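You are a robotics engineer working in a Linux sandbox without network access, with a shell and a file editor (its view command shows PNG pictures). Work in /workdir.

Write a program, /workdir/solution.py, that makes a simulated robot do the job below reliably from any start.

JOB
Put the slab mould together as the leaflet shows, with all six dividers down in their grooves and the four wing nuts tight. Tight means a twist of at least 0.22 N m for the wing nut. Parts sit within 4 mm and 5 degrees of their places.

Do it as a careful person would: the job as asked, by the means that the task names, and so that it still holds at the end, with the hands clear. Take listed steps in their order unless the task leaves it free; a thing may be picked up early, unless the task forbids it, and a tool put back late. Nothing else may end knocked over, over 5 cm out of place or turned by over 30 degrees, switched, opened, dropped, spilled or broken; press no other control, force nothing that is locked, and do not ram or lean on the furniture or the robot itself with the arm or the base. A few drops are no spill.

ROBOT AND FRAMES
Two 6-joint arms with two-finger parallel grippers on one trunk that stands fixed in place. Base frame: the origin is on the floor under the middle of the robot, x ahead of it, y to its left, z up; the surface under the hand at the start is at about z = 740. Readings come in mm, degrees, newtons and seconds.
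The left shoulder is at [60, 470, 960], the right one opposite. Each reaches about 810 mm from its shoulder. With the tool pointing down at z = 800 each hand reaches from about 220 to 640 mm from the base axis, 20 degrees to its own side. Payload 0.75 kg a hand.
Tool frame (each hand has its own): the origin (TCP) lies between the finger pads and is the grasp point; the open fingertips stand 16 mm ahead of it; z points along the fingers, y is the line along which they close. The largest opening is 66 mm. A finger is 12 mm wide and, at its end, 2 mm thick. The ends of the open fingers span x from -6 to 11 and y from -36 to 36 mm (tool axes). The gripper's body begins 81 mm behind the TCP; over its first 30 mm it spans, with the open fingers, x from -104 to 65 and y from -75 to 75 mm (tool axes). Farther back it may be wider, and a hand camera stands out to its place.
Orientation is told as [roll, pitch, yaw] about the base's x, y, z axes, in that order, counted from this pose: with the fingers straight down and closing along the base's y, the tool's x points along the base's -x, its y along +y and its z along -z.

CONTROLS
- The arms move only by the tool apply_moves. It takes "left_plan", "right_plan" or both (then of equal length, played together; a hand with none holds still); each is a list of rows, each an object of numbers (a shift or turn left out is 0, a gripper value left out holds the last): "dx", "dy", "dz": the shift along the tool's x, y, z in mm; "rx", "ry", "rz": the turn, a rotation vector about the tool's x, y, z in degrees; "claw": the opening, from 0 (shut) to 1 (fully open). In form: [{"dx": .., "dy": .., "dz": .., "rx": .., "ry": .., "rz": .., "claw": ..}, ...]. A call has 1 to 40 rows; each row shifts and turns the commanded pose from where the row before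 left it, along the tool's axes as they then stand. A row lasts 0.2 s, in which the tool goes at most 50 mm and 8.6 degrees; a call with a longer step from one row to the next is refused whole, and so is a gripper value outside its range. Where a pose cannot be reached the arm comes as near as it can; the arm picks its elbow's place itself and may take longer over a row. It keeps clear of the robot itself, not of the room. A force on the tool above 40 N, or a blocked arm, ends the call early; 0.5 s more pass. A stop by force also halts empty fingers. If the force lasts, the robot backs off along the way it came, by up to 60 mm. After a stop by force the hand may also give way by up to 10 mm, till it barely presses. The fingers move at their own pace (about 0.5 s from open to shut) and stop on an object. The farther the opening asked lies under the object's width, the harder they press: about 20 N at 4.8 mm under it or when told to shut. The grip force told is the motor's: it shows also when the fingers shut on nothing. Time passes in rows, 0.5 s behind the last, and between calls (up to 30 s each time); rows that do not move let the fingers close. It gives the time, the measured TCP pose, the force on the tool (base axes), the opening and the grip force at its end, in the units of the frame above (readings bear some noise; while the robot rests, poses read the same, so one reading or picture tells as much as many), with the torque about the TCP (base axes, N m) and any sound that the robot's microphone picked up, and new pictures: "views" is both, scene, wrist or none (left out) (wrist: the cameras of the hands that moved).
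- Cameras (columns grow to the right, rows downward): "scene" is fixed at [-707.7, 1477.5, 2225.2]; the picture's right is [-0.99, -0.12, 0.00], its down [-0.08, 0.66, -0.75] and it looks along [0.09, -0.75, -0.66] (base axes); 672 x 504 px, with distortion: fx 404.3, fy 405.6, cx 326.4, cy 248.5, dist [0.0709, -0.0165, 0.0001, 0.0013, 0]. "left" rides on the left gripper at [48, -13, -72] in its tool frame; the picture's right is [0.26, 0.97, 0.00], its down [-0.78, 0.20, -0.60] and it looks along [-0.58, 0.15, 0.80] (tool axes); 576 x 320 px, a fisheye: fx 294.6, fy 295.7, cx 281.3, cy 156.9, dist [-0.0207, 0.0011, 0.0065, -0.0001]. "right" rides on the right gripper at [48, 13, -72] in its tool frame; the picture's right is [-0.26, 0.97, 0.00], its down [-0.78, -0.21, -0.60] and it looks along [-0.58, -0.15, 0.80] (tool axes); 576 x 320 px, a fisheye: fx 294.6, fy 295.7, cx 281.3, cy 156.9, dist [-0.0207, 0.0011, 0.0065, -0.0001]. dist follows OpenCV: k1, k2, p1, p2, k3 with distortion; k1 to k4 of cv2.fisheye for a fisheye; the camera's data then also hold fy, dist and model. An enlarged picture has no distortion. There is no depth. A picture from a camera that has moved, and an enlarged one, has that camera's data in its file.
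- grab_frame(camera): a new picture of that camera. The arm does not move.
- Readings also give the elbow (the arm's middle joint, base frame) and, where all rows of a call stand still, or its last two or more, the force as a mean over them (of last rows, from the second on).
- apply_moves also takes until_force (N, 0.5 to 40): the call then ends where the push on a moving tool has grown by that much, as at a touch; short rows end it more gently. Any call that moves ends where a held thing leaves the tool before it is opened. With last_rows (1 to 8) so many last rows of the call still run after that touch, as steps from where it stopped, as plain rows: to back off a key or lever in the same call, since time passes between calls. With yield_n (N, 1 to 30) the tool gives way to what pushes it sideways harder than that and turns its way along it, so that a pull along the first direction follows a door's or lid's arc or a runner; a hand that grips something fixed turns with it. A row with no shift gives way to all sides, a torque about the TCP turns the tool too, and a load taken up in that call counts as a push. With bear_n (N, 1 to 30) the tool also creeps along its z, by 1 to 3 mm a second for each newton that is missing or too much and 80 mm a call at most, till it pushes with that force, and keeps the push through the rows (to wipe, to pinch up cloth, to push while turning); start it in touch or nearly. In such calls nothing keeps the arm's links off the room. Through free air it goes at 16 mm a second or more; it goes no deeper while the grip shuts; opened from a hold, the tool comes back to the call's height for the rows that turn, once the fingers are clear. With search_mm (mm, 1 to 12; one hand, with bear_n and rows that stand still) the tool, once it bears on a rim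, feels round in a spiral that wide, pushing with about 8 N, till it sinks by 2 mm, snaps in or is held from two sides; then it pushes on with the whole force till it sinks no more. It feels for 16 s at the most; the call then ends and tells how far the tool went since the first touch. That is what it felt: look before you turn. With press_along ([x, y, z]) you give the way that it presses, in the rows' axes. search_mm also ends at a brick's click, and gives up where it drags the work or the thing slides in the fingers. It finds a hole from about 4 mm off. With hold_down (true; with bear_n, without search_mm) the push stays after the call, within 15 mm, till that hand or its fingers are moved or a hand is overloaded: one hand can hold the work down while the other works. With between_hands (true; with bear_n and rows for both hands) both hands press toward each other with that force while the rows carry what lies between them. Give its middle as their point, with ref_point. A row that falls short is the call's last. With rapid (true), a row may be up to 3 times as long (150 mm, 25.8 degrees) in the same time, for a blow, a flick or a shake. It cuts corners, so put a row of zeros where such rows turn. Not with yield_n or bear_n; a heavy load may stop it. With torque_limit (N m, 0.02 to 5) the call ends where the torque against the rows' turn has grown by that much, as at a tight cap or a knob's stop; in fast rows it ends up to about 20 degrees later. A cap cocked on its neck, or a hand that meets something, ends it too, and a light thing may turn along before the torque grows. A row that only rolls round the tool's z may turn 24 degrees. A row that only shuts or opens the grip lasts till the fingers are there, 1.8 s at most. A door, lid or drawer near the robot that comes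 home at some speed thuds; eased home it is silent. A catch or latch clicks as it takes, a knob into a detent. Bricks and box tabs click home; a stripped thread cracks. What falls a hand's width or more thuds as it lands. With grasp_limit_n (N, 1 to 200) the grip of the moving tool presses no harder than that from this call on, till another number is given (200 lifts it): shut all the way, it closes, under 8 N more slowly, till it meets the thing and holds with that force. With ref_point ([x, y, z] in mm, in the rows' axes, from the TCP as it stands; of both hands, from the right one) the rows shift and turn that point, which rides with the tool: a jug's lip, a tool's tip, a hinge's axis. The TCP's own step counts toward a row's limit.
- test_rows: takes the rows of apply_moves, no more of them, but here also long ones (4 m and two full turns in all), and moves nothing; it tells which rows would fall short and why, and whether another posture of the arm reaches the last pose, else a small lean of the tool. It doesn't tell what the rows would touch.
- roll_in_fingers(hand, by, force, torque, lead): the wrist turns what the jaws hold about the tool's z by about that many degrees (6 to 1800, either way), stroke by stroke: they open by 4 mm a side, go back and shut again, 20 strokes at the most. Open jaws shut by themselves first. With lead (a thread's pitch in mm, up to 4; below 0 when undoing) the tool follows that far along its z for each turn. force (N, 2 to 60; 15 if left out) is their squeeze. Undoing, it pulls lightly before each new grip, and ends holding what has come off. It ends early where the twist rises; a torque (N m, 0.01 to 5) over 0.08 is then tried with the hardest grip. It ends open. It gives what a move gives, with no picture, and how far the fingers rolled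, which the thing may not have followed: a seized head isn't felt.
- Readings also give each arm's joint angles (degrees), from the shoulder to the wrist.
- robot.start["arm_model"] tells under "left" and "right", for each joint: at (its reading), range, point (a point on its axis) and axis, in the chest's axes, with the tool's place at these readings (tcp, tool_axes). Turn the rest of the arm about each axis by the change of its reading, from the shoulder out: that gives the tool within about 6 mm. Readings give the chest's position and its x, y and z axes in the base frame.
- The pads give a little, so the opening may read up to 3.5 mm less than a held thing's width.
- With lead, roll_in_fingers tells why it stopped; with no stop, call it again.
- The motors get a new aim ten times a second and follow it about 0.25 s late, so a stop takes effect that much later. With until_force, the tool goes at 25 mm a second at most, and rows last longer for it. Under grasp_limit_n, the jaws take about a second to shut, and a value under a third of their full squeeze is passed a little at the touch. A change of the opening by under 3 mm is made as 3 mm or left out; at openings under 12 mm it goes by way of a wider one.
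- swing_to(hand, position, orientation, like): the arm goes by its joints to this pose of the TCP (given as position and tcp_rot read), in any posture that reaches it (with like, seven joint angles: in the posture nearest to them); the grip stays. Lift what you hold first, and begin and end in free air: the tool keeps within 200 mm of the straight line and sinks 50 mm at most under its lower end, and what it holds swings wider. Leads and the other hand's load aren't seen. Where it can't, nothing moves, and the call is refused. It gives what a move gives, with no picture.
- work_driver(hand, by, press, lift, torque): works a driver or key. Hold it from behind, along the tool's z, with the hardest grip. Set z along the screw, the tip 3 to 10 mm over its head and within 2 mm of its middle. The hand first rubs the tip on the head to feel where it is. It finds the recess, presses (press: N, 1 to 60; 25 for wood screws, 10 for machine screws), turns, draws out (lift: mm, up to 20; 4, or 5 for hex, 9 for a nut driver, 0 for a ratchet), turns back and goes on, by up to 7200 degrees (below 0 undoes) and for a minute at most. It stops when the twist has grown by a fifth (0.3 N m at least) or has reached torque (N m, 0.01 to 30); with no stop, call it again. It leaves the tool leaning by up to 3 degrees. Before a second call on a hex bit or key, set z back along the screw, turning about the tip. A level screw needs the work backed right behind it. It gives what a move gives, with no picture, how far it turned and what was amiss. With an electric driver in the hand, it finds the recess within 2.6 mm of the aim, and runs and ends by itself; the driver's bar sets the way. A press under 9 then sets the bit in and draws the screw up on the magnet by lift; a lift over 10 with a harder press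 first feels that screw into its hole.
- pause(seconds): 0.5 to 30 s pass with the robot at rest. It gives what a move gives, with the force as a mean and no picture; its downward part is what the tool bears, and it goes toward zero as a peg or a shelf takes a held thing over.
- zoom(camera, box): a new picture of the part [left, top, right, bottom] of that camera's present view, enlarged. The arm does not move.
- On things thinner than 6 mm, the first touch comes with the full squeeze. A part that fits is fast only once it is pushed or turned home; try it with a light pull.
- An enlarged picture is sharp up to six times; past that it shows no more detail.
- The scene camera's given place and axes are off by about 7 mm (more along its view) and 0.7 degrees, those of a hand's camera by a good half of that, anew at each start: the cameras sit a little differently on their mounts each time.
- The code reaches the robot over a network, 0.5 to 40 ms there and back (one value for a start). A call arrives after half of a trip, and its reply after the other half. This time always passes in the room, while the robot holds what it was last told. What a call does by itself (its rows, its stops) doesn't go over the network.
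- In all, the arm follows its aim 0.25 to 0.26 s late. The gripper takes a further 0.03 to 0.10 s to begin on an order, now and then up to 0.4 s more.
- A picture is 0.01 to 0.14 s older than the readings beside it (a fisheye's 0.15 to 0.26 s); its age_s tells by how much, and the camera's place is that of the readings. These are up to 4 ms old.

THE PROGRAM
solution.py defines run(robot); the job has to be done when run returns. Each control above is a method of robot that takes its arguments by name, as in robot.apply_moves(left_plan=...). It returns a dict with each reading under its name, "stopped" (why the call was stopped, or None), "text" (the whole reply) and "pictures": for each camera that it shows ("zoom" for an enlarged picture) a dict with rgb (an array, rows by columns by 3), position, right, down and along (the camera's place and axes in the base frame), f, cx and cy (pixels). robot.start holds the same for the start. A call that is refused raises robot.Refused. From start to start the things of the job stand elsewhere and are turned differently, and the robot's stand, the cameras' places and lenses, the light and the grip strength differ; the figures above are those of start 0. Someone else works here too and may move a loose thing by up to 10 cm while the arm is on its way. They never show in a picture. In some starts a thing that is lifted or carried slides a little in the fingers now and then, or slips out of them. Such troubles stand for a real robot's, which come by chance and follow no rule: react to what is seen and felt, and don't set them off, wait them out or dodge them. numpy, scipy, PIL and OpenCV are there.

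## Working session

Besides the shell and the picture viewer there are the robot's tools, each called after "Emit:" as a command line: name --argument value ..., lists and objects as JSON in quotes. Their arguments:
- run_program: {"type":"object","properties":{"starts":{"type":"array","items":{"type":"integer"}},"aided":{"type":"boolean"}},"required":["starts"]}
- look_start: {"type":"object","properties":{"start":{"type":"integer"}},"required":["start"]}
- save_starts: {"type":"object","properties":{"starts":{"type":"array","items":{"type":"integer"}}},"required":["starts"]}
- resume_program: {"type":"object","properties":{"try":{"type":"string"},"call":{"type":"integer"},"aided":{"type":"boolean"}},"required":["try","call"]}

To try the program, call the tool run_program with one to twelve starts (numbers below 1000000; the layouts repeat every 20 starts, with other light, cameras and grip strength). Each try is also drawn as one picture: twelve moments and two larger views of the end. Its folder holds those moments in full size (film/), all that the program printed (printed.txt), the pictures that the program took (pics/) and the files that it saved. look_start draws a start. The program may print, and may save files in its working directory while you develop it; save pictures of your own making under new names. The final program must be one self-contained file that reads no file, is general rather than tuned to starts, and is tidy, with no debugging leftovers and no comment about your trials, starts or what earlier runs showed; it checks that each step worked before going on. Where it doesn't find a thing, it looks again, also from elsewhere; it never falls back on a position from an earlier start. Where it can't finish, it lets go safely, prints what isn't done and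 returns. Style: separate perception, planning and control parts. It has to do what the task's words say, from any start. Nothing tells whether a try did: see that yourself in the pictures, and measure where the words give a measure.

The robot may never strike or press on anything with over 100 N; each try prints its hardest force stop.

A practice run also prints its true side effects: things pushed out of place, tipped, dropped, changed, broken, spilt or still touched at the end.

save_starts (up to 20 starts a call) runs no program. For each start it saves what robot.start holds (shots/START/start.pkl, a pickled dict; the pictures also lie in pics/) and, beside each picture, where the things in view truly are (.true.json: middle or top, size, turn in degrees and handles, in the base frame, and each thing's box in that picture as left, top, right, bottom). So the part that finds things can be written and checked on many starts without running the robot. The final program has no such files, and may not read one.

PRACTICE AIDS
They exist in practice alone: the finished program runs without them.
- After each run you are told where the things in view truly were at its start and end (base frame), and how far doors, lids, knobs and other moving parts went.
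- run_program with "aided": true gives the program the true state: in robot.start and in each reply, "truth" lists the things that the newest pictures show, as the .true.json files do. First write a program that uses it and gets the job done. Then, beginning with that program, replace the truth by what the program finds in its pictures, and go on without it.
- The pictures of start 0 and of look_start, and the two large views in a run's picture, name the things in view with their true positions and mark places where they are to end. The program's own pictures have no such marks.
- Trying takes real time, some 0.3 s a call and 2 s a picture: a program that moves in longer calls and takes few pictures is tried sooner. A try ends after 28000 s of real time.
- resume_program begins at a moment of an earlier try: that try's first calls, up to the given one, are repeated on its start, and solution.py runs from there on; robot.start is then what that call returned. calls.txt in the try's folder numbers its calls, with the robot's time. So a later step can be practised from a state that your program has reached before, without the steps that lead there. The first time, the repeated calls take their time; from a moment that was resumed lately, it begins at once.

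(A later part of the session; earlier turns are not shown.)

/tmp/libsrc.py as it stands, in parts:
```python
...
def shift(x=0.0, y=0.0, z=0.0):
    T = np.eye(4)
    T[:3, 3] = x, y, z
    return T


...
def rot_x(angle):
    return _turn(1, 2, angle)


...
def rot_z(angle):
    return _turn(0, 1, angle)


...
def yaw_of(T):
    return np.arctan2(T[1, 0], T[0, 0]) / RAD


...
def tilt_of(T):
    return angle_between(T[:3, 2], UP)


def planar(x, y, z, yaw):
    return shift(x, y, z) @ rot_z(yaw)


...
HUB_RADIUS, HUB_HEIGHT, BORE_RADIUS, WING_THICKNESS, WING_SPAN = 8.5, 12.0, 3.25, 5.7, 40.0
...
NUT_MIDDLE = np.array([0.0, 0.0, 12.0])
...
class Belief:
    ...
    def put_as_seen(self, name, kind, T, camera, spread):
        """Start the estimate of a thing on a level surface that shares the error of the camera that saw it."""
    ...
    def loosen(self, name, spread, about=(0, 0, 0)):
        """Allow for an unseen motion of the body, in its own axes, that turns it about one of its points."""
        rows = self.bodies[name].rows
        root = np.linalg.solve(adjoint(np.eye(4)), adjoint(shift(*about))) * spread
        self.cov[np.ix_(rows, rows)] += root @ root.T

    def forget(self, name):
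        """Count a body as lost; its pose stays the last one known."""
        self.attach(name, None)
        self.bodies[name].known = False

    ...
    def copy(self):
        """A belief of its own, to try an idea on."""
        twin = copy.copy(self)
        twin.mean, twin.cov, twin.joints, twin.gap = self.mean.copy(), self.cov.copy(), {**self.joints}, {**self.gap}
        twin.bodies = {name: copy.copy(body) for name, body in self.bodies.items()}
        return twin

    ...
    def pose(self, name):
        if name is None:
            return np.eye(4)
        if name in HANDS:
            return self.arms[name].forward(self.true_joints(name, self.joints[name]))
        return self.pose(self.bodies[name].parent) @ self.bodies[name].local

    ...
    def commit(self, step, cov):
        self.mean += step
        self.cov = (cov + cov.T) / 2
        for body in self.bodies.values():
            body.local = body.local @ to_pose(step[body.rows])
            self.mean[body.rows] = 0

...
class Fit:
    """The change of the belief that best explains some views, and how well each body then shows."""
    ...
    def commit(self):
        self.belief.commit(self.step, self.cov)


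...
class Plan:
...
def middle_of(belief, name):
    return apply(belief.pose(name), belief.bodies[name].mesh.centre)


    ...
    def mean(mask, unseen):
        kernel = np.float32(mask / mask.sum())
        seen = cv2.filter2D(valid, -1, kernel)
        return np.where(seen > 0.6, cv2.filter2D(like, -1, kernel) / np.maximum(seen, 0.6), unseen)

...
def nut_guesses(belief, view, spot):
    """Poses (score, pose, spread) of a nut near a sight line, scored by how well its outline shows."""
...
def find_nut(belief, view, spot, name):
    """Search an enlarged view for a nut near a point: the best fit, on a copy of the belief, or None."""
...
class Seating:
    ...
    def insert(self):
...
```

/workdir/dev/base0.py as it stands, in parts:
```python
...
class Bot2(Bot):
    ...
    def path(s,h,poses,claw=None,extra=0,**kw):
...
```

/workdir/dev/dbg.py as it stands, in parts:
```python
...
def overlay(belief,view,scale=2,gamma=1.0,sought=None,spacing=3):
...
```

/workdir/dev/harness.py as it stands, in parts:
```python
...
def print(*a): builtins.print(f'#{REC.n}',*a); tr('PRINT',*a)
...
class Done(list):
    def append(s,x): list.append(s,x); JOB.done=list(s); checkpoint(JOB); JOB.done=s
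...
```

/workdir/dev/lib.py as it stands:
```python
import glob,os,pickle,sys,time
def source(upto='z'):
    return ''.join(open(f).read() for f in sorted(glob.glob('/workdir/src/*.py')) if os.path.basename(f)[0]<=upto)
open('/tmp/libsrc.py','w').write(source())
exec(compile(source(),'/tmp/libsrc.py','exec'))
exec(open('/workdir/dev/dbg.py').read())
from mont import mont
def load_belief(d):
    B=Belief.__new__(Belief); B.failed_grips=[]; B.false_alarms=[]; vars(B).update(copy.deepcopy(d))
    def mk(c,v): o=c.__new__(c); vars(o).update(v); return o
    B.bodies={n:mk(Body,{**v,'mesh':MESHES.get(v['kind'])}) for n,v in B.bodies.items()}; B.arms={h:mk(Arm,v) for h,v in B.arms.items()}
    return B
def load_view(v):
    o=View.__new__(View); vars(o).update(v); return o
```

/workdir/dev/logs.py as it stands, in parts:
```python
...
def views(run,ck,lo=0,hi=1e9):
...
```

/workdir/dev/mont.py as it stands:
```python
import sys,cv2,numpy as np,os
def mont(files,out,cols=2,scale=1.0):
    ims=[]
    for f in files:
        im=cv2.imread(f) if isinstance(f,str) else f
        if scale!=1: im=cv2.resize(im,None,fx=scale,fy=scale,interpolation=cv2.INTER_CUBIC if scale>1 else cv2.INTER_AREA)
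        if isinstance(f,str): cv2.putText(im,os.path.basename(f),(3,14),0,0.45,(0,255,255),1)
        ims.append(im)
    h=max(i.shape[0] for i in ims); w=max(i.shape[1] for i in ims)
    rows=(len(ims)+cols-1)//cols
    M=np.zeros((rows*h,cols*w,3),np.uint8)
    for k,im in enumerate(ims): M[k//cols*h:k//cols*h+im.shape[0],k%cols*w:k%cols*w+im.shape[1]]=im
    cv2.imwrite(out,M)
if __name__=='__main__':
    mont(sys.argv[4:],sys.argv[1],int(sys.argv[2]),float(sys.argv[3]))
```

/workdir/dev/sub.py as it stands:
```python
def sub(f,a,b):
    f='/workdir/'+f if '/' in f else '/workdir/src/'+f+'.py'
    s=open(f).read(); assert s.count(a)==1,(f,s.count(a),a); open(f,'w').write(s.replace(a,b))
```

```bash
cd /workdir; for s in 132:262:305 132:560:600 132:800:880; do IFS=: read n a b <<< "$s"; echo "== $n"; grep -v "   fit" runs/030_start$n/trace.txt | awk -F'[# ]' -v a=$a -v b=$b '$2>=a && $2<=b' | cut -c1-170; done;  grep "hauled" runs/030_start132/trace.txt | cut -c1-80; awk -F'[# ]' '$2>=280 && $2<=296' runs/030_start132/trace.txt | grep fit | cut -c1-250
```

```text
== 132
#264 check ends [-0.3  0.1 56.6 -0.3 -0.2 56.6] lag [0. 0. 0.] pad [-0.3  0.2 24. ] lean 0.0 gap 11.0  179.1
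#264 peck 0 [-0.3  0.1 56.6 -0.3 -0.2 56.6]
#267 check ends [ 0.6 -0.7 41.1  0.6 -1.  41. ] lag [-0.5  0.8 -1. ] pad [-0.3  0.2 24. ] lean 0.0 gap 11.0  179.1
#272 check ends [ 0.6 -0.4  0.8  0.6 -0.3  0.2] lag [-0.6  1.2  3. ] pad [-0.3  0.2 24. ] lean -0.1 gap 11.0  179.2
#272 lowered True
#278 released end #1 [ 0.5 -0.9  0.   0.5 -0.7  0. ]
#278 CHECKPOINT  ['end +'] t 392.6
#278 == carry long #0 right [ 0.  0. 26.] faces [ 0.41 -0.   -0.91] long #0 [482.8 -94.8 775. ] yaw 3 pitch 0 roll -0 tilt 0 
#287 clasp right long #0 gap 3.2
#289 PRINT long 0: the base is not where it was
#289 CHECKPOINT trouble ['end +'] t 408.1
#292 found base [362.  96.] 89
#298 check ends [ 0.7  1.9 78.9  0.7  6.3 80.2] lag [0. 0. 0.] pad [ 0.8 -0.1 26. ] lean 23.9 gap 3.1  90.6
#301 check ends [-2.  -0.9 55.5 -2.  -3.8 56.1] lag [0. 0. 0.] pad [ 0.9 -0.1 25.7] lean 24.0 gap 3.1  88.7
#304 peck 0 [ 2.2 -2.1 60.9  2.2 -1.9 63.2]
== 132
#561 stayed 2.4 [-2.4, 0.2, 3.0]
#564 sight True nut #3 [465.  519.8 778.6] tilt 77 yaw 178 roll -0  in tool [ 1.1  0.2 13.7] gap 38.9
#564 set down [345. 442. 750.] tilt 1 lean 44
#567 sight True nut #3 [345.1 443.3 792.3] tilt 1 yaw 149 roll -1  in tool [ 1.2  0.3 13.8] gap 38.9
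#573 spot [345. 442. 763.] nut #3 [343.8 441.6 762. ] tilt 0 yaw 150 roll -0 
#573 right_nut True nut #3
#576 sight True nut #0 [393.7 493.4 761. ] tilt 90 yaw -123 roll -16  in tool [-56.1   9.2 113.4] gap 65.9
#579 sight True nut #0 [394.2 492.9 759.7] tilt 90 yaw -123 roll -15  in tool [-58.1   8.2 112.1] gap 65.9
#579 == take left nut #0 tips askew 46 lean 44
#582 sight True nut #0 [393.6 492.4 759.5] tilt 90 yaw -123 roll -16  in tool [-19.8   0.5  45.4] gap 53.8
#587 stayed 5.7 [2.5, 0.1, -1.9]
#588 PRINT standing the nuts up: the left hand met something on its way down
#588 CHECKPOINT trouble ['short 3'] t 869.6
#592 sight True nut #0 [392.1 493.4 762.6] tilt 89 yaw -119 roll -16  in tool [-55.5  16.7 107.6] gap 65.9
#595 sight True nut #0 [393.  492.  759.1] tilt 89 yaw -120 roll -15  in tool [-60.5   9.1 112.2] gap 65.9
#595 == take left nut #0 tips askew 49 lean 40
#598 sight True nut #0 [392.4 492.  759.7] tilt 90 yaw -120 roll -15  in tool [22.1 -2.8 48.2] gap 53.8
== 132
#800 sight True nut #1 [271.9 242.  836.5] tilt 0 yaw 108 roll 0  in tool [1.3 0.1 5.4] gap 15.8
#800 on stud [ 1.   1.2 16.6] lag [0. 0. 0.]
#810 sight True nut #1 [270.5 241.7 833.9] tilt 0 yaw 108 roll -0  in tool [1.4 0.1 5.1] gap 15.8
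#810 on stud [-0.3  1.1 14. ] lag [ 5.3 -4.3  5.8]
#814 sight True nut #1 [270.2 241.4 836.2] tilt 0 yaw 108 roll 0  in tool [1.4 0.1 5.2] gap 15.8
#814 on stud [-0.7  0.7 16.3] lag [0. 0. 0.]
#825 sight True nut #1 [269.1 242.1 833.7] tilt 1 yaw 109 roll -0  in tool [1.4 0.1 5. ] gap 15.8
#825 on stud [-1.5  1.6 13.8] lag [ 4.3 -2.4  6. ]
#829 sight True nut #1 [269.9 240.3 835.5] tilt 0 yaw 108 roll 0  in tool [1.4 0.1 5.1] gap 15.8
#829 on stud [-0.8 -0.2 15.6] lag [0. 0. 0.]
#838 sight True nut #1 [272.2 238.3 833.9] tilt 1 yaw 108 roll 0  in tool [1.5 0.1 4.9] gap 15.8
#838 on stud [ 1.4 -2.1 14. ] lag [ 2.2 -2.4  6.6]
#842 sight True nut #1 [269.9 239.9 835.8] tilt 0 yaw 108 roll -0  in tool [1.4 0.1 5.1] gap 15.8
#842 on stud [-1.  -0.7 15.9] lag [0. 0. 0.]
#851 sight True nut #1 [270.3 240.5 833.8] tilt 1 yaw 109 roll -1  in tool [1.4 0.1 5. ] gap 15.8
#851 on stud [-0.6  0.1 13.9] lag [ 4.5 -1.8  6.1]
#852 PRINT wing nut 2: the nut #1 does not go onto its stud
#852 CHECKPOINT trouble ['wing nut 1'] t 1295.0
#854 set down [401. 491. 751.] tilt 5 lean 0
#857 sight True nut #1 [398.1 491.7 789. ] tilt 3 yaw 5 roll 3  in tool [1.  0.3 5.5] gap 15.8
#863 spot [400. 490. 764.] nut #1 [398.5 489.1 762. ] tilt 0 yaw 4 roll -0 
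#863 == take left nut #1 hub askew 0 lean 0
#866 sight True nut #1 [401.  490.  762.4] tilt 0 yaw 4 roll -0  in tool [ 1.2  2.  50.7] gap 38.9
#870 sight True nut #1 [401.  490.  762.5] tilt 0 yaw 4 roll -0  in tool [-0.1  0.3  3.8] gap 38.9
#874 sight True nut #1 [402.  489.3 792.8] tilt 0 yaw 4 roll -0  in tool [1.  0.2 5.9] gap 15.8
#877 sight True nut #1 [268.3 241.4 854.8] tilt 1 yaw 108 roll 1  in tool [1.2 0.1 5.6] gap 15.8
#877 on stud [-1.2  1.4 34.9] lag [0. 0. 0.]
#880 sight True nut #1 [271.1 239.9 838. ] tilt 1 yaw 107 roll -1  in tool [1.3 0.1 5.6] gap 15.8
#880 on stud [ 1.4 -0.7 18.1] lag [0. 0. 0.]
#107 hauled to [365.  95.  90.] at [361.  94.] 89.0 {'left': ((139.0, -95.0), np
#280    fit base:122/0.30 divider holder:39/0.90 long #0:156/0.72 long #1:57/0.77 short #2:61/0.54 short #3:65/0.89 short #4:62/0.98 side #3:48/0.42 z2 17
#285    fit base:87/0.41 divider holder:34/0.79 long #0:186/0.55 long #1:78/0.64 short #2:51/0.84 side #3:27/0.19 z2 11
#292    fit base:29/0.86 end #0:42/0.95 end #1:24/0.38 side #2:72/0.96 side #3:113/0.89 z2 21
#294    fit base:54/0.70 divider holder:16/1.00 end #0:49/0.98 end #1:56/0.96 long #0:25/1.00 long #1:21/1.00 side #2:51/0.92 side #3:107/0.93 wall holder:41/1.00 z2 10
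```

```bash
cd /workdir; awk -F'[# ]' '$2>=790 && $2<=895' runs/030_start132/trace.txt | grep -E "fit|on stud" | cut -c1-200; python3 dev/mont.py /tmp/a.png 3 0.7 runs/030_start132/o0809_0.jpg runs/030_start132/o0810_0.jpg runs/030_start132/o0851_0.jpg runs/030_start132/o0879_0.jpg runs/030_start132/o0880_0.jpg runs/030_start132/o0800_0.jpg
```

```text
#795    fit base:27/0.96 end #1:41/0.83 nut #1:64/1.00 nut #2:10/0.80 side #2:67/0.73 wall holder:58/1.00 z2 12
#796    fit base:52/0.98 end #1:73/0.82 nut #1:97/0.99 side #2:120/0.73 z2 19
#796 on stud [-0.9  0.8 13.9] lag [ 4.5 -2.7  6. ]
#799    fit base:24/1.00 end #1:43/0.81 nut #1:64/1.00 side #2:65/0.80 wall holder:61/1.00 z2 18
#800    fit base:53/1.00 end #1:72/0.82 nut #1:98/1.00 side #2:122/0.77 z2 14
#800 on stud [ 1.   1.2 16.6] lag [0. 0. 0.]
#809    fit base:26/1.00 end #1:43/0.81 nut #1:63/1.00 side #2:65/0.74 wall holder:55/1.00 z2 7
#810    fit base:51/1.00 end #1:76/0.83 nut #1:98/0.98 side #2:117/0.74 z2 29
#810 on stud [-0.3  1.1 14. ] lag [ 5.3 -4.3  5.8]
#813    fit base:23/1.00 end #1:42/0.81 nut #1:63/0.98 side #2:64/0.78 wall holder:57/1.00 z2 11
#814    fit base:52/1.00 end #1:74/0.82 nut #1:99/0.97 side #2:120/0.76 z2 34
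#814 on stud [-0.7  0.7 16.3] lag [0. 0. 0.]
#824    fit base:27/1.00 end #1:43/0.79 nut #1:64/0.97 side #2:66/0.76 wall holder:54/1.00 z2 7
#825    fit base:51/1.00 end #1:76/0.79 nut #1:97/0.98 side #2:120/0.73 z2 26
#825 on stud [-1.5  1.6 13.8] lag [ 4.3 -2.4  6. ]
#828    fit base:24/1.00 end #1:46/0.80 nut #1:61/1.00 side #2:64/0.77 wall holder:52/1.00 z2 9
#829    fit base:50/1.00 end #1:81/0.83 nut #1:96/0.98 side #2:120/0.62 z2 66
#829 on stud [-0.8 -0.2 15.6] lag [0. 0. 0.]
#837    fit base:26/1.00 end #1:53/0.75 nut #1:63/0.98 side #2:65/0.69 wall holder:46/1.00 z2 6
#838    fit base:51/1.00 end #1:91/0.85 nut #1:97/0.96 side #2:117/0.68 z2 22
#838 on stud [ 1.4 -2.1 14. ] lag [ 2.2 -2.4  6.6]
#841    fit base:25/1.00 end #1:47/0.79 nut #1:61/1.00 side #2:66/0.82 wall holder:49/1.00 z2 8
#842    fit base:50/0.98 end #1:85/0.81 nut #1:93/0.98 side #2:123/0.76 z2 22
#842 on stud [-1.  -0.7 15.9] lag [0. 0. 0.]
#850    fit base:24/1.00 end #1:47/0.77 nut #1:61/1.00 side #2:65/0.77 wall holder:48/1.00 z2 6
#851    fit base:50/1.00 end #1:84/0.81 nut #1:96/0.99 side #2:118/0.69 z2 24
#851 on stud [-0.6  0.1 13.9] lag [ 4.5 -1.8  6.1]
#856    fit nut #1:62/0.87 nut #2:59/0.97 wall holder:43/0.95 z2 9
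#857    fit nut #1:97/0.81 wall holder:70/0.74 z2 2
#863    fit nut #1:106/0.82 z2 3
#865    fit nut #1:56/0.96 nut #2:51/0.98 wall holder:70/1.00 z2 11
#866    fit nut #1:109/0.88 wall holder:76/1.00 z2 4
#870    fit nut #1:107/0.76 wall holder:61/1.00 z2 3
#874    fit nut #1:98/0.86 wall holder:76/1.00 z2 2
#876    fit base:32/0.81 end #1:27/0.81 nut #1:61/0.98 nut #2:27/1.00 side #2:74/0.92 wall holder:74/1.00 z2 32
#877    fit base:68/0.76 end #1:46/0.85 nut #1:97/0.98 side #2:133/0.87 wall holder:18/1.00 z2 39
#877 on stud [-1.2  1.4 34.9] lag [0. 0. 0.]
#879    fit base:23/1.00 end #1:43/0.86 nut #1:60/1.00 nut #2:10/0.90 side #2:65/0.78 wall holder:63/0.98 z2 11
#880    fit base:51/0.98 end #1:72/0.81 nut #1:98/0.99 side #2:123/0.80 z2 27
#880 on stud [ 1.4 -0.7 18.1] lag [0. 0. 0.]
#888    fit base:34/0.94 end #1:39/0.87 nut #1:59/0.98 nut #2:11/1.00 side #2:64/0.78 wall holder:56/1.00 z2 8
#889    fit base:46/0.98 end #1:68/0.82 nut #1:96/0.98 side #2:119/0.78 z2 24
#889 on stud [-2.1  0.3 10.8] lag [ 0.9 -2.7  3.4]
#892    fit base:23/0.96 end #1:40/0.88 nut #1:61/0.98 side #2:65/0.85 wall holder:61/1.00 z2 10
#893    fit base:51/0.96 end #1:70/0.83 nut #1:98/0.99 side #2:121/0.83 z2 28
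#893 on stud [ 0.   0.1 17.6] lag [0. 0. 0.]
```

View /tmp/a.png

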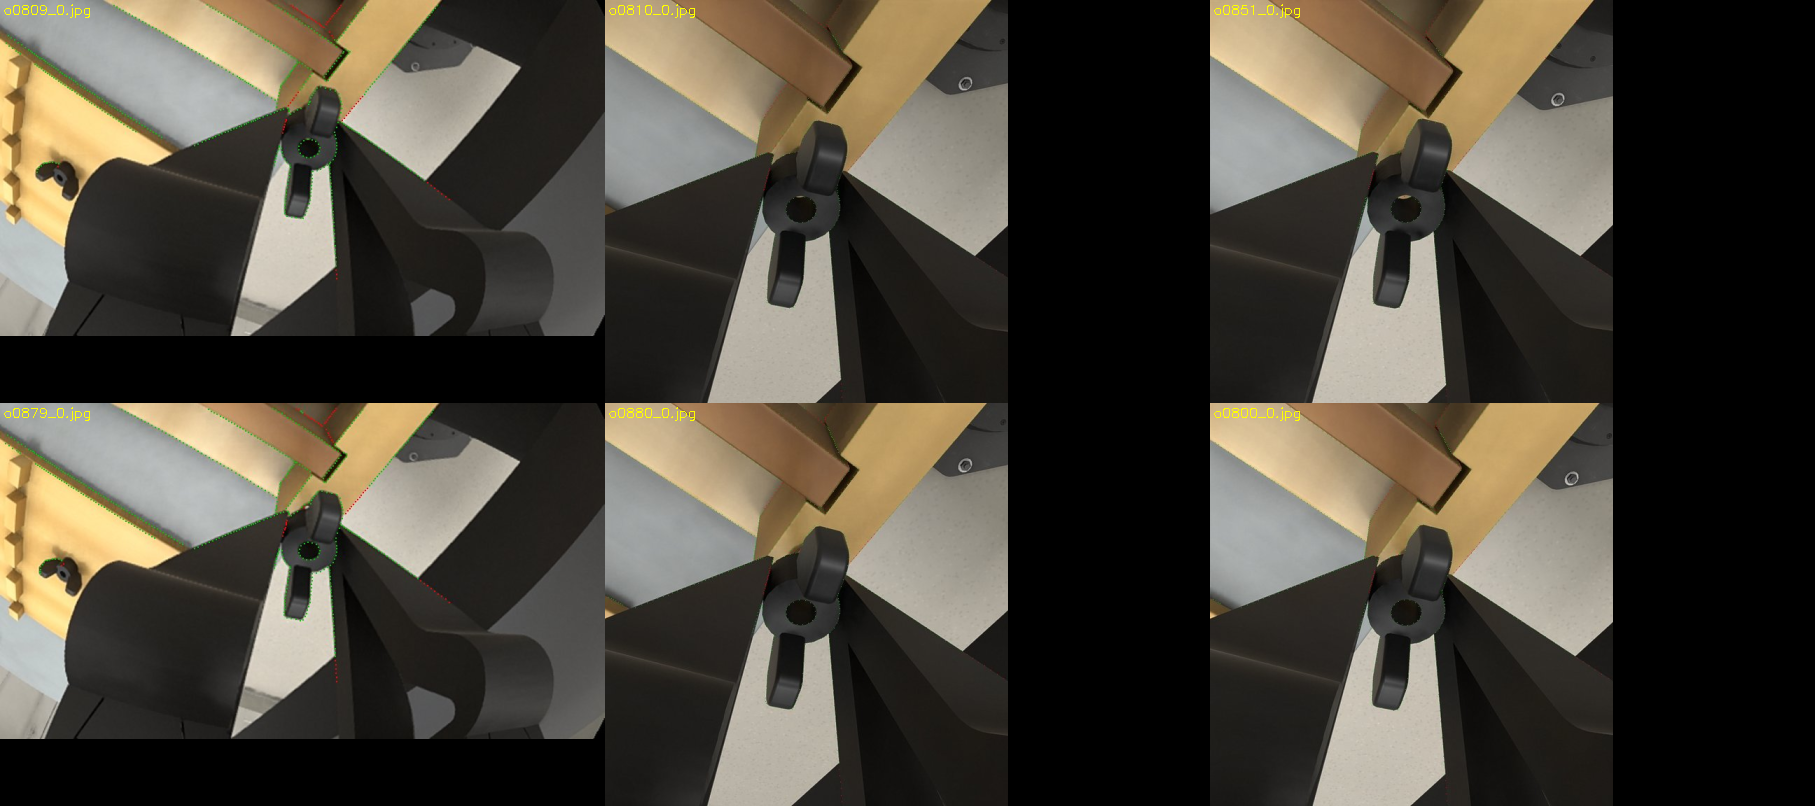

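```bash
cd /workdir; for r in runs/029_start1* runs/030_start1*; do echo -n "${r:5} "; grep "on stud" $r/trace.txt | grep -v "lag \[0. 0. 0.\]" | sed -E 's/.*on stud \[ *([-0-9.]+) +([-0-9.]+) +([-0-9.]+) *\].*/\3/' | tr '\n' ' '; echo; done
```

```text
029_start101 6.1 7.8 6.5 7.4 
029_start103 
029_start104 7.3 7.3 7. 6.8 
029_start105 12.4 6.5 7.9 6.5 6.9 
029_start106 
029_start107 7.7 7.9 5.9 6.8 
029_start108 6.2 7.7 6.4 6.8 
029_start109 5.6 13.9 13.8 13.8 7.8 6. 6.9 
029_start111 7.6 6.8 6.6 6.6 
029_start113 5.9 8.2 6.2 6.9 
029_start114 6.1 7.5 6.1 8.2 
029_start116 6.3 7.4 6.2 7. 
030_start120 6.1 7.9 6.5 8.2 
030_start122 6.2 14.2 8.4 6.4 12.1 6.8 
030_start123 6.4 7.4 6.6 6.5 
030_start126 6.3 6.8 6.9 6.7 
030_start130 6. 8.1 6.4 7.4 
030_start132 6.1 13.9 14. 13.8 14. 13.9 10.8 8. 6.8 6.9 
030_start135 6.3 7.3 6.7 12.1 6.6 
030_start137 5.8 7.9 6.3 
030_start138 8.7 8.3 6.8 7.2 
030_start139 6.2 8.3 6.8 7.2 
030_start143 5.9 8.2 14. 13.7 7.2 6.6 6.8 
030_start146 8. 7. 7.1 6.9 
```

```bash
cd /workdir; cat > /tmp/t3.py <<'E'
import re,glob,numpy as np
rows=[]
for r in sorted(glob.glob('/workdir/runs/029_start*')+glob.glob('/workdir/runs/030_start*')):
    L=[l for l in open(r+'/trace.txt') if '   fit' not in l]
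    for a,b in zip(L,L[1:]):
        if 'on stud' in b and 'lag [0. 0. 0.]' not in b:
            f=lambda s:np.array(s.split(),float)
            off,lag=map(f,re.findall(r'\[(.*?)\]',b)); p=f(re.findall(r'\[(.*?)\]',a)[0]); yaw=float(re.findall(r'yaw (-?\d+)',a)[0])
            c,s=np.cos(np.radians(yaw)),np.sin(np.radians(yaw))
            rows.append((r[-3:],p[0],p[1],yaw,c*off[0]+s*off[1],-s*off[0]+c*off[1],off[2],*lag))
for name,sel in (('near left',lambda r:r[1]<385 and r[2]>120),('far left',lambda r:r[1]>=385 and r[2]>120),('near right',lambda r:r[1]<385 and r[2]<=120),('far right',lambda r:r[1]>=385 and r[2]<=120)):
    R=[r for r in rows if sel(r)]; A=np.array([r[3:] for r in R if r[6]<9.5])
    print(name,len(A),A.mean(0).round(1),A.std(0).round(1))
    for r in R:
        if r[6]>=9.5: print('   stuck',r[0],np.round(r[3:],1))
E
python3 /tmp/t3.py
```

```text
near left 23 [ 1.1e+02 -2.0e-01  5.0e-01  7.7e+00 -2.0e-01  1.0e-01  2.9e+00] [8.5 0.5 0.8 0.5 0.8 0.5 1. ]
   stuck 109 [103.   -0.8  -0.8  13.9   3.7  -2.4   6.4]
   stuck 109 [103.   -0.6  -0.6  13.8   4.3  -2.1   6.2]
   stuck 109 [103.   -3.9  -2.7  13.8   3.   -3.1   6.9]
   stuck 122 [103.   -0.5  -0.7  14.2   5.6  -2.3   6.1]
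   stuck 132 [108.    1.    0.6  13.9   4.5  -2.7   6. ]
   stuck 132 [ 1.08e+02  1.10e+00 -1.00e-01  1.40e+01  5.30e+00 -4.30e+00  5.80e+00]
   stuck 132 [109.    2.    0.9  13.8   4.3  -2.4   6. ]
   stuck 132 [108.   -2.4  -0.7  14.    2.2  -2.4   6.6]
   stuck 132 [109.    0.3   0.5  13.9   4.5  -1.8   6.1]
   stuck 132 [108.    0.9   1.9  10.8   0.9  -2.7   3.4]
   stuck 143 [112.   -5.1  -1.4  14.    3.1  -3.8   6.5]
   stuck 143 [113.   -4.3  -0.4  13.7   2.4  -3.1   6.7]
far left 21 [124.7  -0.2   0.2   7.   -0.4  -0.    2.8] [6.5 0.4 0.4 0.4 0.6 0.4 0.5]
   stuck 122 [120.    0.    0.2  12.1   1.4  -1.9   4.8]
   stuck 135 [124.    0.   -0.5  12.1   1.5   0.3   4.6]
near right 22 [-57.9   0.    0.2   6.5  -0.3   0.2   2.3] [112.8   0.3   0.2   0.3   0.3   0.5   0.3]
far right 22 [-1.237e+02 -1.000e-01 -0.000e+00  6.500e+00 -3.000e-01 -2.000e-01
  2.300e+00] [93.8  0.3  0.2  0.8  0.5  0.3  0.9]
   stuck 105 [1.10e+02 3.00e-01 1.00e-01 1.24e+01 9.00e-01 6.00e-01 5.00e+00]
```

```bash
cd /workdir; cat >> /tmp/t3.py <<'E'
np.set_printoptions(suppress=True)
for r in rows:
    if r[1]<385 and r[2]>120 and r[6]<9.5: print(r[0],np.round(r[4:7],1),end='; ')
E
python3 /tmp/t3.py | tail -1; for s in 122:528:545 122:865:900 120:505:560 139:98:135; do IFS=: read n a b <<< "$s"; echo "== $n"; grep -v "   fit" runs/030_start$n/trace.txt | awk -F'[# ]' -v a=$a -v b=$b '$2>=a && $2<=b' | cut -c1-150; done
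```

```text
101 [-0.2  0.6  7.8]; 104 [-0.4  0.8  7.3]; 105 [0.1 1.1 7.9]; 107 [-0.9  0.4  7.9]; 108 [-0.1  0.5  7.7]; 109 [-0.4  1.   7.8]; 111 [1.  1.8 6.8]; 113 [-0.2 -1.2  8.2]; 114 [-0.1  0.9  7.5]; 116 [-0.5  0.6  7.4]; 120 [-0.6  0.4  7.9]; 122 [-0.5  0.5  8.4]; 123 [0.1 0.9 7.4]; 126 [-0.3 -0.5  6.8]; 130 [-0.3  1.   8.1]; 132 [0.2 1.8 8. ]; 135 [0.2 1.  7.3]; 137 [-0.2  0.6  7.9]; 138 [-0.6  0.4  8.3]; 139 [-0.5  0.5  8.3]; 143 [-1.4 -2.1  8.2]; 143 [-0.2 -0.5  7.2]; 146 [0.5 0.5 7. ]; == 122
#528 sight True nut #3 [311.8 309.9 750.8] tilt 83 yaw 98 roll 22  in tool [-10.5  -4.3  60.4] gap 37.4
#533 stayed 1.8 [0.6, -0.6, 0.5]
#534 sight True nut #3 [311.7 309.9 750.6] tilt 83 yaw 98 roll 22  in tool [-10.9  -3.3  18.5] gap 37.4
#537 stayed 2.8 [2.7, -3.5, -0.6]
#540 sight True nut #3 [312.1 310.1 776.5] tilt 82 yaw -76 roll -21  in tool [-13.   -0.4  19.3] gap 19.2
#540 set down [373. 430. 758.] tilt 90 lean 20
#541 !! apply_moves: ['stopped in row 16 (left hand): the held thing left the tool; the commanded pose is now the measured one']
#541 PRINT standing the nuts up: the nut #3 has slipped out of the hand
#541 CHECKPOINT trouble ['short 3'] t 772.2
== 122
#868 sight True nut #2 [269.8  28.3 820.2] tilt 0 yaw 91 roll 0  in tool [ 1.7 -0.8  6.4] gap 37.9
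#875 sight True nut #2 [267.2  28.5 845.7] tilt 1 yaw 91 roll -1  in tool [ 2.1 -0.   6.5] gap 15.8
#878 sight False nut #2 [275.3 -84.7 853.5] tilt 1 yaw -144 roll -1  in tool [ 2.1 -0.1  6.8] gap 14.9
#879 sight False nut #2 [275.3 -84.7 853.5] tilt 1 yaw -144 roll -1  in tool [ 2.1 -0.1  6.8] gap 14.9
#879 PRINT wing nut 3: the nut #2 has slipped in the right hand
#879 CHECKPOINT trouble ['wing nut 2'] t 1302.7
#880 set down [ 347. -248.  750.] tilt 1 lean 0
#883 sight True nut #2 [ 351.  -243.9  790.6] tilt 1 yaw 60 roll -1  in tool [ 1.7 -0.  10.5] gap 14.9
#889 spot [ 349. -247.  762.] nut #2 [ 348.4 -247.2  761.9] tilt 0 yaw 38 roll -0 
#889 == take right nut #2 hub askew 0 lean 0
#892 sight True nut #2 [ 348.2 -247.6  762. ] tilt 0 yaw 38 roll -0  in tool [ 2.1  0.2 52.1] gap 38.9
#895 sight True nut #2 [ 348.  -247.7  762. ] tilt 0 yaw 38 roll -0  in tool [ 1.8 -0.5  5.6] gap 38.9
#898 sight True nut #2 [ 346.5 -248.5  791. ] tilt 1 yaw 37 roll -1  in tool [ 1.7 -0.1  5.5] gap 15.8
== 120
#507 sight True nut #3 [273.  245.  790.8] tilt 88 yaw -4 roll 21  in tool [18.2  1.1 12.8] gap 19.4
#507 set down [464. 383. 761.] tilt 89 lean 20
#510 sight True nut #3 [471.1 378.4 787.7] tilt 90 yaw 44 roll 1  in tool [18.2  1.1 12.8] gap 19.4
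#515 spot [472. 374. 761.] nut #3 [475.  371.  758.6] tilt 86 yaw 43 roll 12 
#515 right_nut True nut #3
#518 sight False nut #3 [475.4 372.3 755.7] tilt 86 yaw 43 roll 12  in tool [-55.9  11.5 114.1] gap 66.0
#519 spot [475. 371. 759.] nut #3 [476.4 372.4 759.3] tilt 115 yaw 43 roll 0 
#522 sight False nut #3 [476.6 371.6 757.5] tilt 115 yaw 43 roll -1  in tool [-60.9  12.7 109.2] gap 66.0
#523 spot [476. 372. 759.] None
#523 PRINT standing the nuts up: the nut #3 is not where it was
#523 CHECKPOINT trouble ['short 3'] t 753.5
#526 spot [474. 374. 758.] nut #3 [476.9 371.7 757.3] tilt 115 yaw 43 roll -0 
#529 sight True nut #3 [476.5 372.5 759.8] tilt 115 yaw 43 roll 0  in tool [-55.5  10.4 107.5] gap 66.0
#532 sight False nut #3 [477.  371.5 757.7] tilt 115 yaw 43 roll -1  in tool [-61.2  13.2 108.1] gap 66.0
#533 spot [477. 372. 760.] None
#533 PRINT standing the nuts up: the nut #3 is not where it was
#533 CHECKPOINT trouble ['short 3'] t 767.9
#536 spot [474. 374. 758.] nut #3 [476.7 371.6 757.3] tilt 115 yaw 43 roll -0 
#539 sight True nut #3 [476.5 372.3 759.6] tilt 115 yaw 43 roll 0  in tool [-53.9  10.6 108.3] gap 66.0
#542 sight True nut #3 [476.4 372.1 758.1] tilt 115 yaw 43 roll -1  in tool [-59.8  15.7 106.2] gap 66.0
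#542 == take left nut #3 tips askew 115 lean 0
#545 sight True nut #3 [476.  371.6 758.3] tilt 114 yaw 43 roll -1  in tool [-0.5  2.7 53.3] gap 54.0
#552 stayed 1.9 [4.5, -1.1, 1.7]
#553 sight True nut #3 [476.  371.5 758.2] tilt 115 yaw 43 roll -1  in tool [ 0.6 -1.4  8.3] gap 54.0
#557 stayed 0.8 [-2.2, 0.6, -1.2]
#560 sight True nut #3 [473.9 371.4 785.8] tilt 115 yaw -138 roll -3  in tool [-0.7  0.2  8.4] gap 38.8
#560 set down [473. 380. 759.] tilt 91 lean 24
== 139
#98 released side #3 [-0.5 -0.7 -0.  -0.5 -0.3  0. ]
#98 CHECKPOINT  ['side -'] t 160.6
#98 == carry side #2 left [ 0.  0. 26.] faces [ 0.  0. -1.] side #2 [440.9 373.  775. ] yaw -0 pitch -0 roll -0 tilt 0 
#107 clasp left side #2 gap 19.3
#108 !! apply_moves: ['stopped in row 7 (left hand): the held thing left the tool; the commanded pose is now the measured one']
#108 PRINT side +: the side #2 has slipped out of the hand
#108 CHECKPOINT trouble ['side -'] t 175.4
#109 search plate side #2 [440.7 372.8 806.2] yaw -0 pitch 0 roll -1 tilt 1 
#116 found plate side #2 [438.8 370.5 780.8] yaw 0 pitch 1 roll -6 tilt 7 
#125 inspected True side #2 [439.6 371.7 777.6] yaw -0 pitch 0 roll -0 tilt 0 
#125 == carry side #2 left [ 0.  0. 26.] faces [ 0.  0. -1.] side #2 [439.6 371.7 777.6] yaw -0 pitch 0 roll -0 tilt 0 
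#132 clasp left side #2 gap 19.6
```

```bash
cd /workdir; cat > /tmp/t2.py <<'E'
import sys; sys.path.insert(0,'/workdir/dev')
from logs import *
ims=[]
for i in (519,523,533,542):
    (n,B,v),=views('030_start120',533,i,i)
    B.bodies['nut #3'].known=True
    ims.append(cv2.resize(overlay(B,v,1),(450,450)))
    spot=middle_of(B,'nut #3'); B.forget('nut #3')
    g=sorted(nut_guesses(B,v,spot),key=lambda g:-g[0])[:3]; print(i,[(round(s,2),round(tilt_of(T)),round(yaw_of(T))) for s,T,_ in g])
    f=find_nut(B,v,spot,'nut #3'); print(f and f.seen)
cv2.imwrite('/tmp/a.png',np.hstack(ims))
E
python3 /tmp/t2.py
```

```text
519 [(np.float32(0.73), 0, 45), (np.float32(0.6), 90, 30), (np.float32(0.57), 90, 45)]
{np.str_('nut #3'): (123, 0.8130081300813008)}
523 [(np.float32(0.71), 90, 45), (np.float32(0.64), 90, 45), (np.float32(0.62), 90, 30)]
None
533 [(np.float32(0.71), 90, 45), (np.float32(0.64), 90, 45), (np.float32(0.62), 90, 30)]
None
542 [(np.float32(0.71), 90, 45), (np.float32(0.64), 90, 45), (np.float32(0.62), 90, 30)]
None
```

View /tmp/a.png

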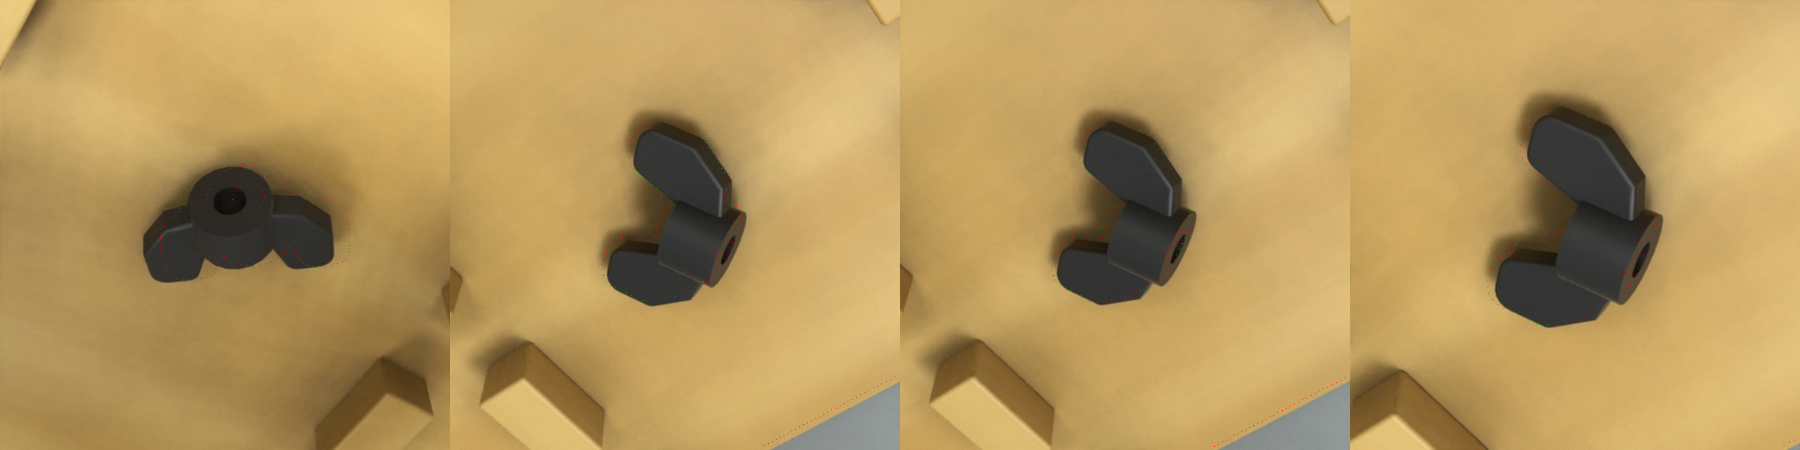

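```bash
cd /workdir; python3 - <<'E'
import sys; sys.path.insert(0,'/workdir/dev')
from sub import sub
sub('g_nuts','''    for yaw, roll in itertools.product(range(0, 360, 15), (-22, 0, 22)):
        yield planar(0, 0, HUB_RADIUS, yaw) @ rot_x(90) @ rot_z(roll) @ shift(*-NUT_MIDDLE), loose
''','''    for yaw, (tilt, roll) in itertools.product(range(0, 360, 15), ((90, -22), (90, 0), (90, 22), (115, 0))):
        yield planar(0, 0, HUB_RADIUS, yaw) @ rot_x(tilt) @ rot_z(roll) @ shift(*-NUT_MIDDLE), loose
''')
E
cat > /tmp/t2.py <<'E'
import sys; sys.path.insert(0,'/workdir/dev')
from logs import *
ims=[]
for i in (519,523,533,542):
    (n,B,v),=views('030_start120',533,i,i)
    B.bodies['nut #3'].known=True
    spot=middle_of(B,'nut #3'); B.forget('nut #3')
    g=sorted(nut_guesses(B,v,spot),key=lambda g:-g[0])[:4]; print(i,[(round(float(s),2),round(tilt_of(T)),round(yaw_of(T))) for s,T,_ in g])
    for s,T,spread in g:
        t=B.copy(); t.put_as_seen('nut #3','nut',T,v.camera,np.zeros(6)); t.loosen('nut #3',spread,NUT_MIDDLE); f=Fit(t,[v],['nut #3']); f.commit()
        print('   ',f.seen.values(),round(f.surprise,1),middle_of(t,'nut #3').round(1),round(tilt_of(t.pose('nut #3'))))
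        if s==g[0][0]: ims.append(cv2.resize(overlay(t,v,2,sought=['nut #3'])[250:900,250:900],(450,450),interpolation=cv2.INTER_AREA))
cv2.imwrite('/tmp/a.png',np.hstack(ims))
E
python3 /tmp/t2.py
```

```text
519 [(0.79, 115, 45), (0.73, 0, 45), (0.6, 90, 30), (0.59, 115, 30)]
    dict_values([(122, 1.0)]) 0.1 [474.  369.4 758.7] 115
    dict_values([(132, 0.5303030303030303)]) 4.2 [465.9 374.  762. ] 0
    dict_values([(123, 0.3333333333333333)]) 3.7 [471.8 374.1 760.6] 104
    dict_values([(122, 1.0)]) 2.2 [473.9 369.5 758.7] 115
523 [(0.77, 115, 45), (0.71, 90, 45), (0.64, 90, 45), (0.62, 90, 30)]
    dict_values([(124, 0.8225806451612904)]) 0.1 [476.1 372.2 759.3] 115
    dict_values([(108, 0.4074074074074074)]) 4.4 [477.8 374.4 754. ] 87
    dict_values([(106, 0.33962264150943394)]) 1.8 [475.5 372.  755.9] 85
    dict_values([(96, 0.3645833333333333)]) 3.8 [477.4 374.  754.9] 88
533 [(0.78, 115, 45), (0.71, 90, 45), (0.64, 90, 45), (0.62, 90, 30)]
    dict_values([(124, 0.7983870967741935)]) 0.1 [475.9 371.9 759.2] 115
    dict_values([(106, 0.41509433962264153)]) 4.0 [477.4 374.  753.9] 87
    dict_values([(90, 0.34444444444444444)]) 2.3 [476.1 370.4 758.1] 90
    dict_values([(111, 0.4774774774774775)]) 3.7 [477.2 373.4 755.3] 93
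542 [(0.78, 115, 45), (0.71, 90, 45), (0.64, 90, 45), (0.62, 90, 30)]
    dict_values([(125, 0.8)]) 0.1 [475.8 372.1 758.7] 115
    dict_values([(108, 0.4444444444444444)]) 1.7 [475.5 372.3 757.3] 100
    dict_values([(95, 0.25263157894736843)]) 0.2 [474.3 369.5 757.2] 90
    dict_values([(103, 0.3786407766990291)]) 4.6 [477.3 373.9 754.3] 88
```

```bash
cd /workdir; ls; ls src dev; wc -l src/*; cat dev/build.py
```

```text
dev
pics
runs
shots
solution.py
src
src_bak1
src_bak2
src_bak3
src_bak4
start0
dev:
base0.py
build.py
cal1.py
dbg.py
e1.py
forces.py
geo.py
geo2.py
harness.py
layouts.pkl
lib.py
logs.py
map.py
mont.py
n0.py
n1.py
n2.py
n3.py
n4.py
nutplan.py
slides.py
sub.py
top.py
x0.py
x1.py
x2.py
x3.py
x4.py
x5.py

src:
a_common.py
b_shapes.py
c_arm.py
d_belief.py
e_vision.py
f_find.py
g_nuts.py
h_plates.py
k_plan.py
l_grips.py
l_haul.py
l_nuts.py
m_drive.py
n_hands.py
p_haul.py
q_plates.py
r_nuts.py
z_job.py
   126 src/a_common.py
   238 src/b_shapes.py
    97 src/c_arm.py
   185 src/d_belief.py
   224 src/e_vision.py
   123 src/f_find.py
   125 src/g_nuts.py
   122 src/h_plates.py
   157 src/k_plan.py
   249 src/l_grips.py
   116 src/l_haul.py
   146 src/l_nuts.py
   170 src/m_drive.py
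   174 src/n_hands.py
    45 src/p_haul.py
   230 src/q_plates.py
   255 src/r_nuts.py
   325 src/z_job.py
  3107 total
import sys,glob
src='\n\n'.join(open(f).read().strip('\n')+'\n' for f in sorted(glob.glob('/workdir/src/*.py')))
if sys.argv[1:]!=['final']:
    src+='\n\n'+open('/workdir/dev/dbg.py').read()+open('/workdir/dev/harness.py').read()
    for a in sys.argv[1:]: src+=(open(a).read() if a.endswith('.py') else a)+'\n'
compile(src,'solution.py','exec')
open('/workdir/solution.py','w').write(src); print(len(src.split('\n')),'lines')
```

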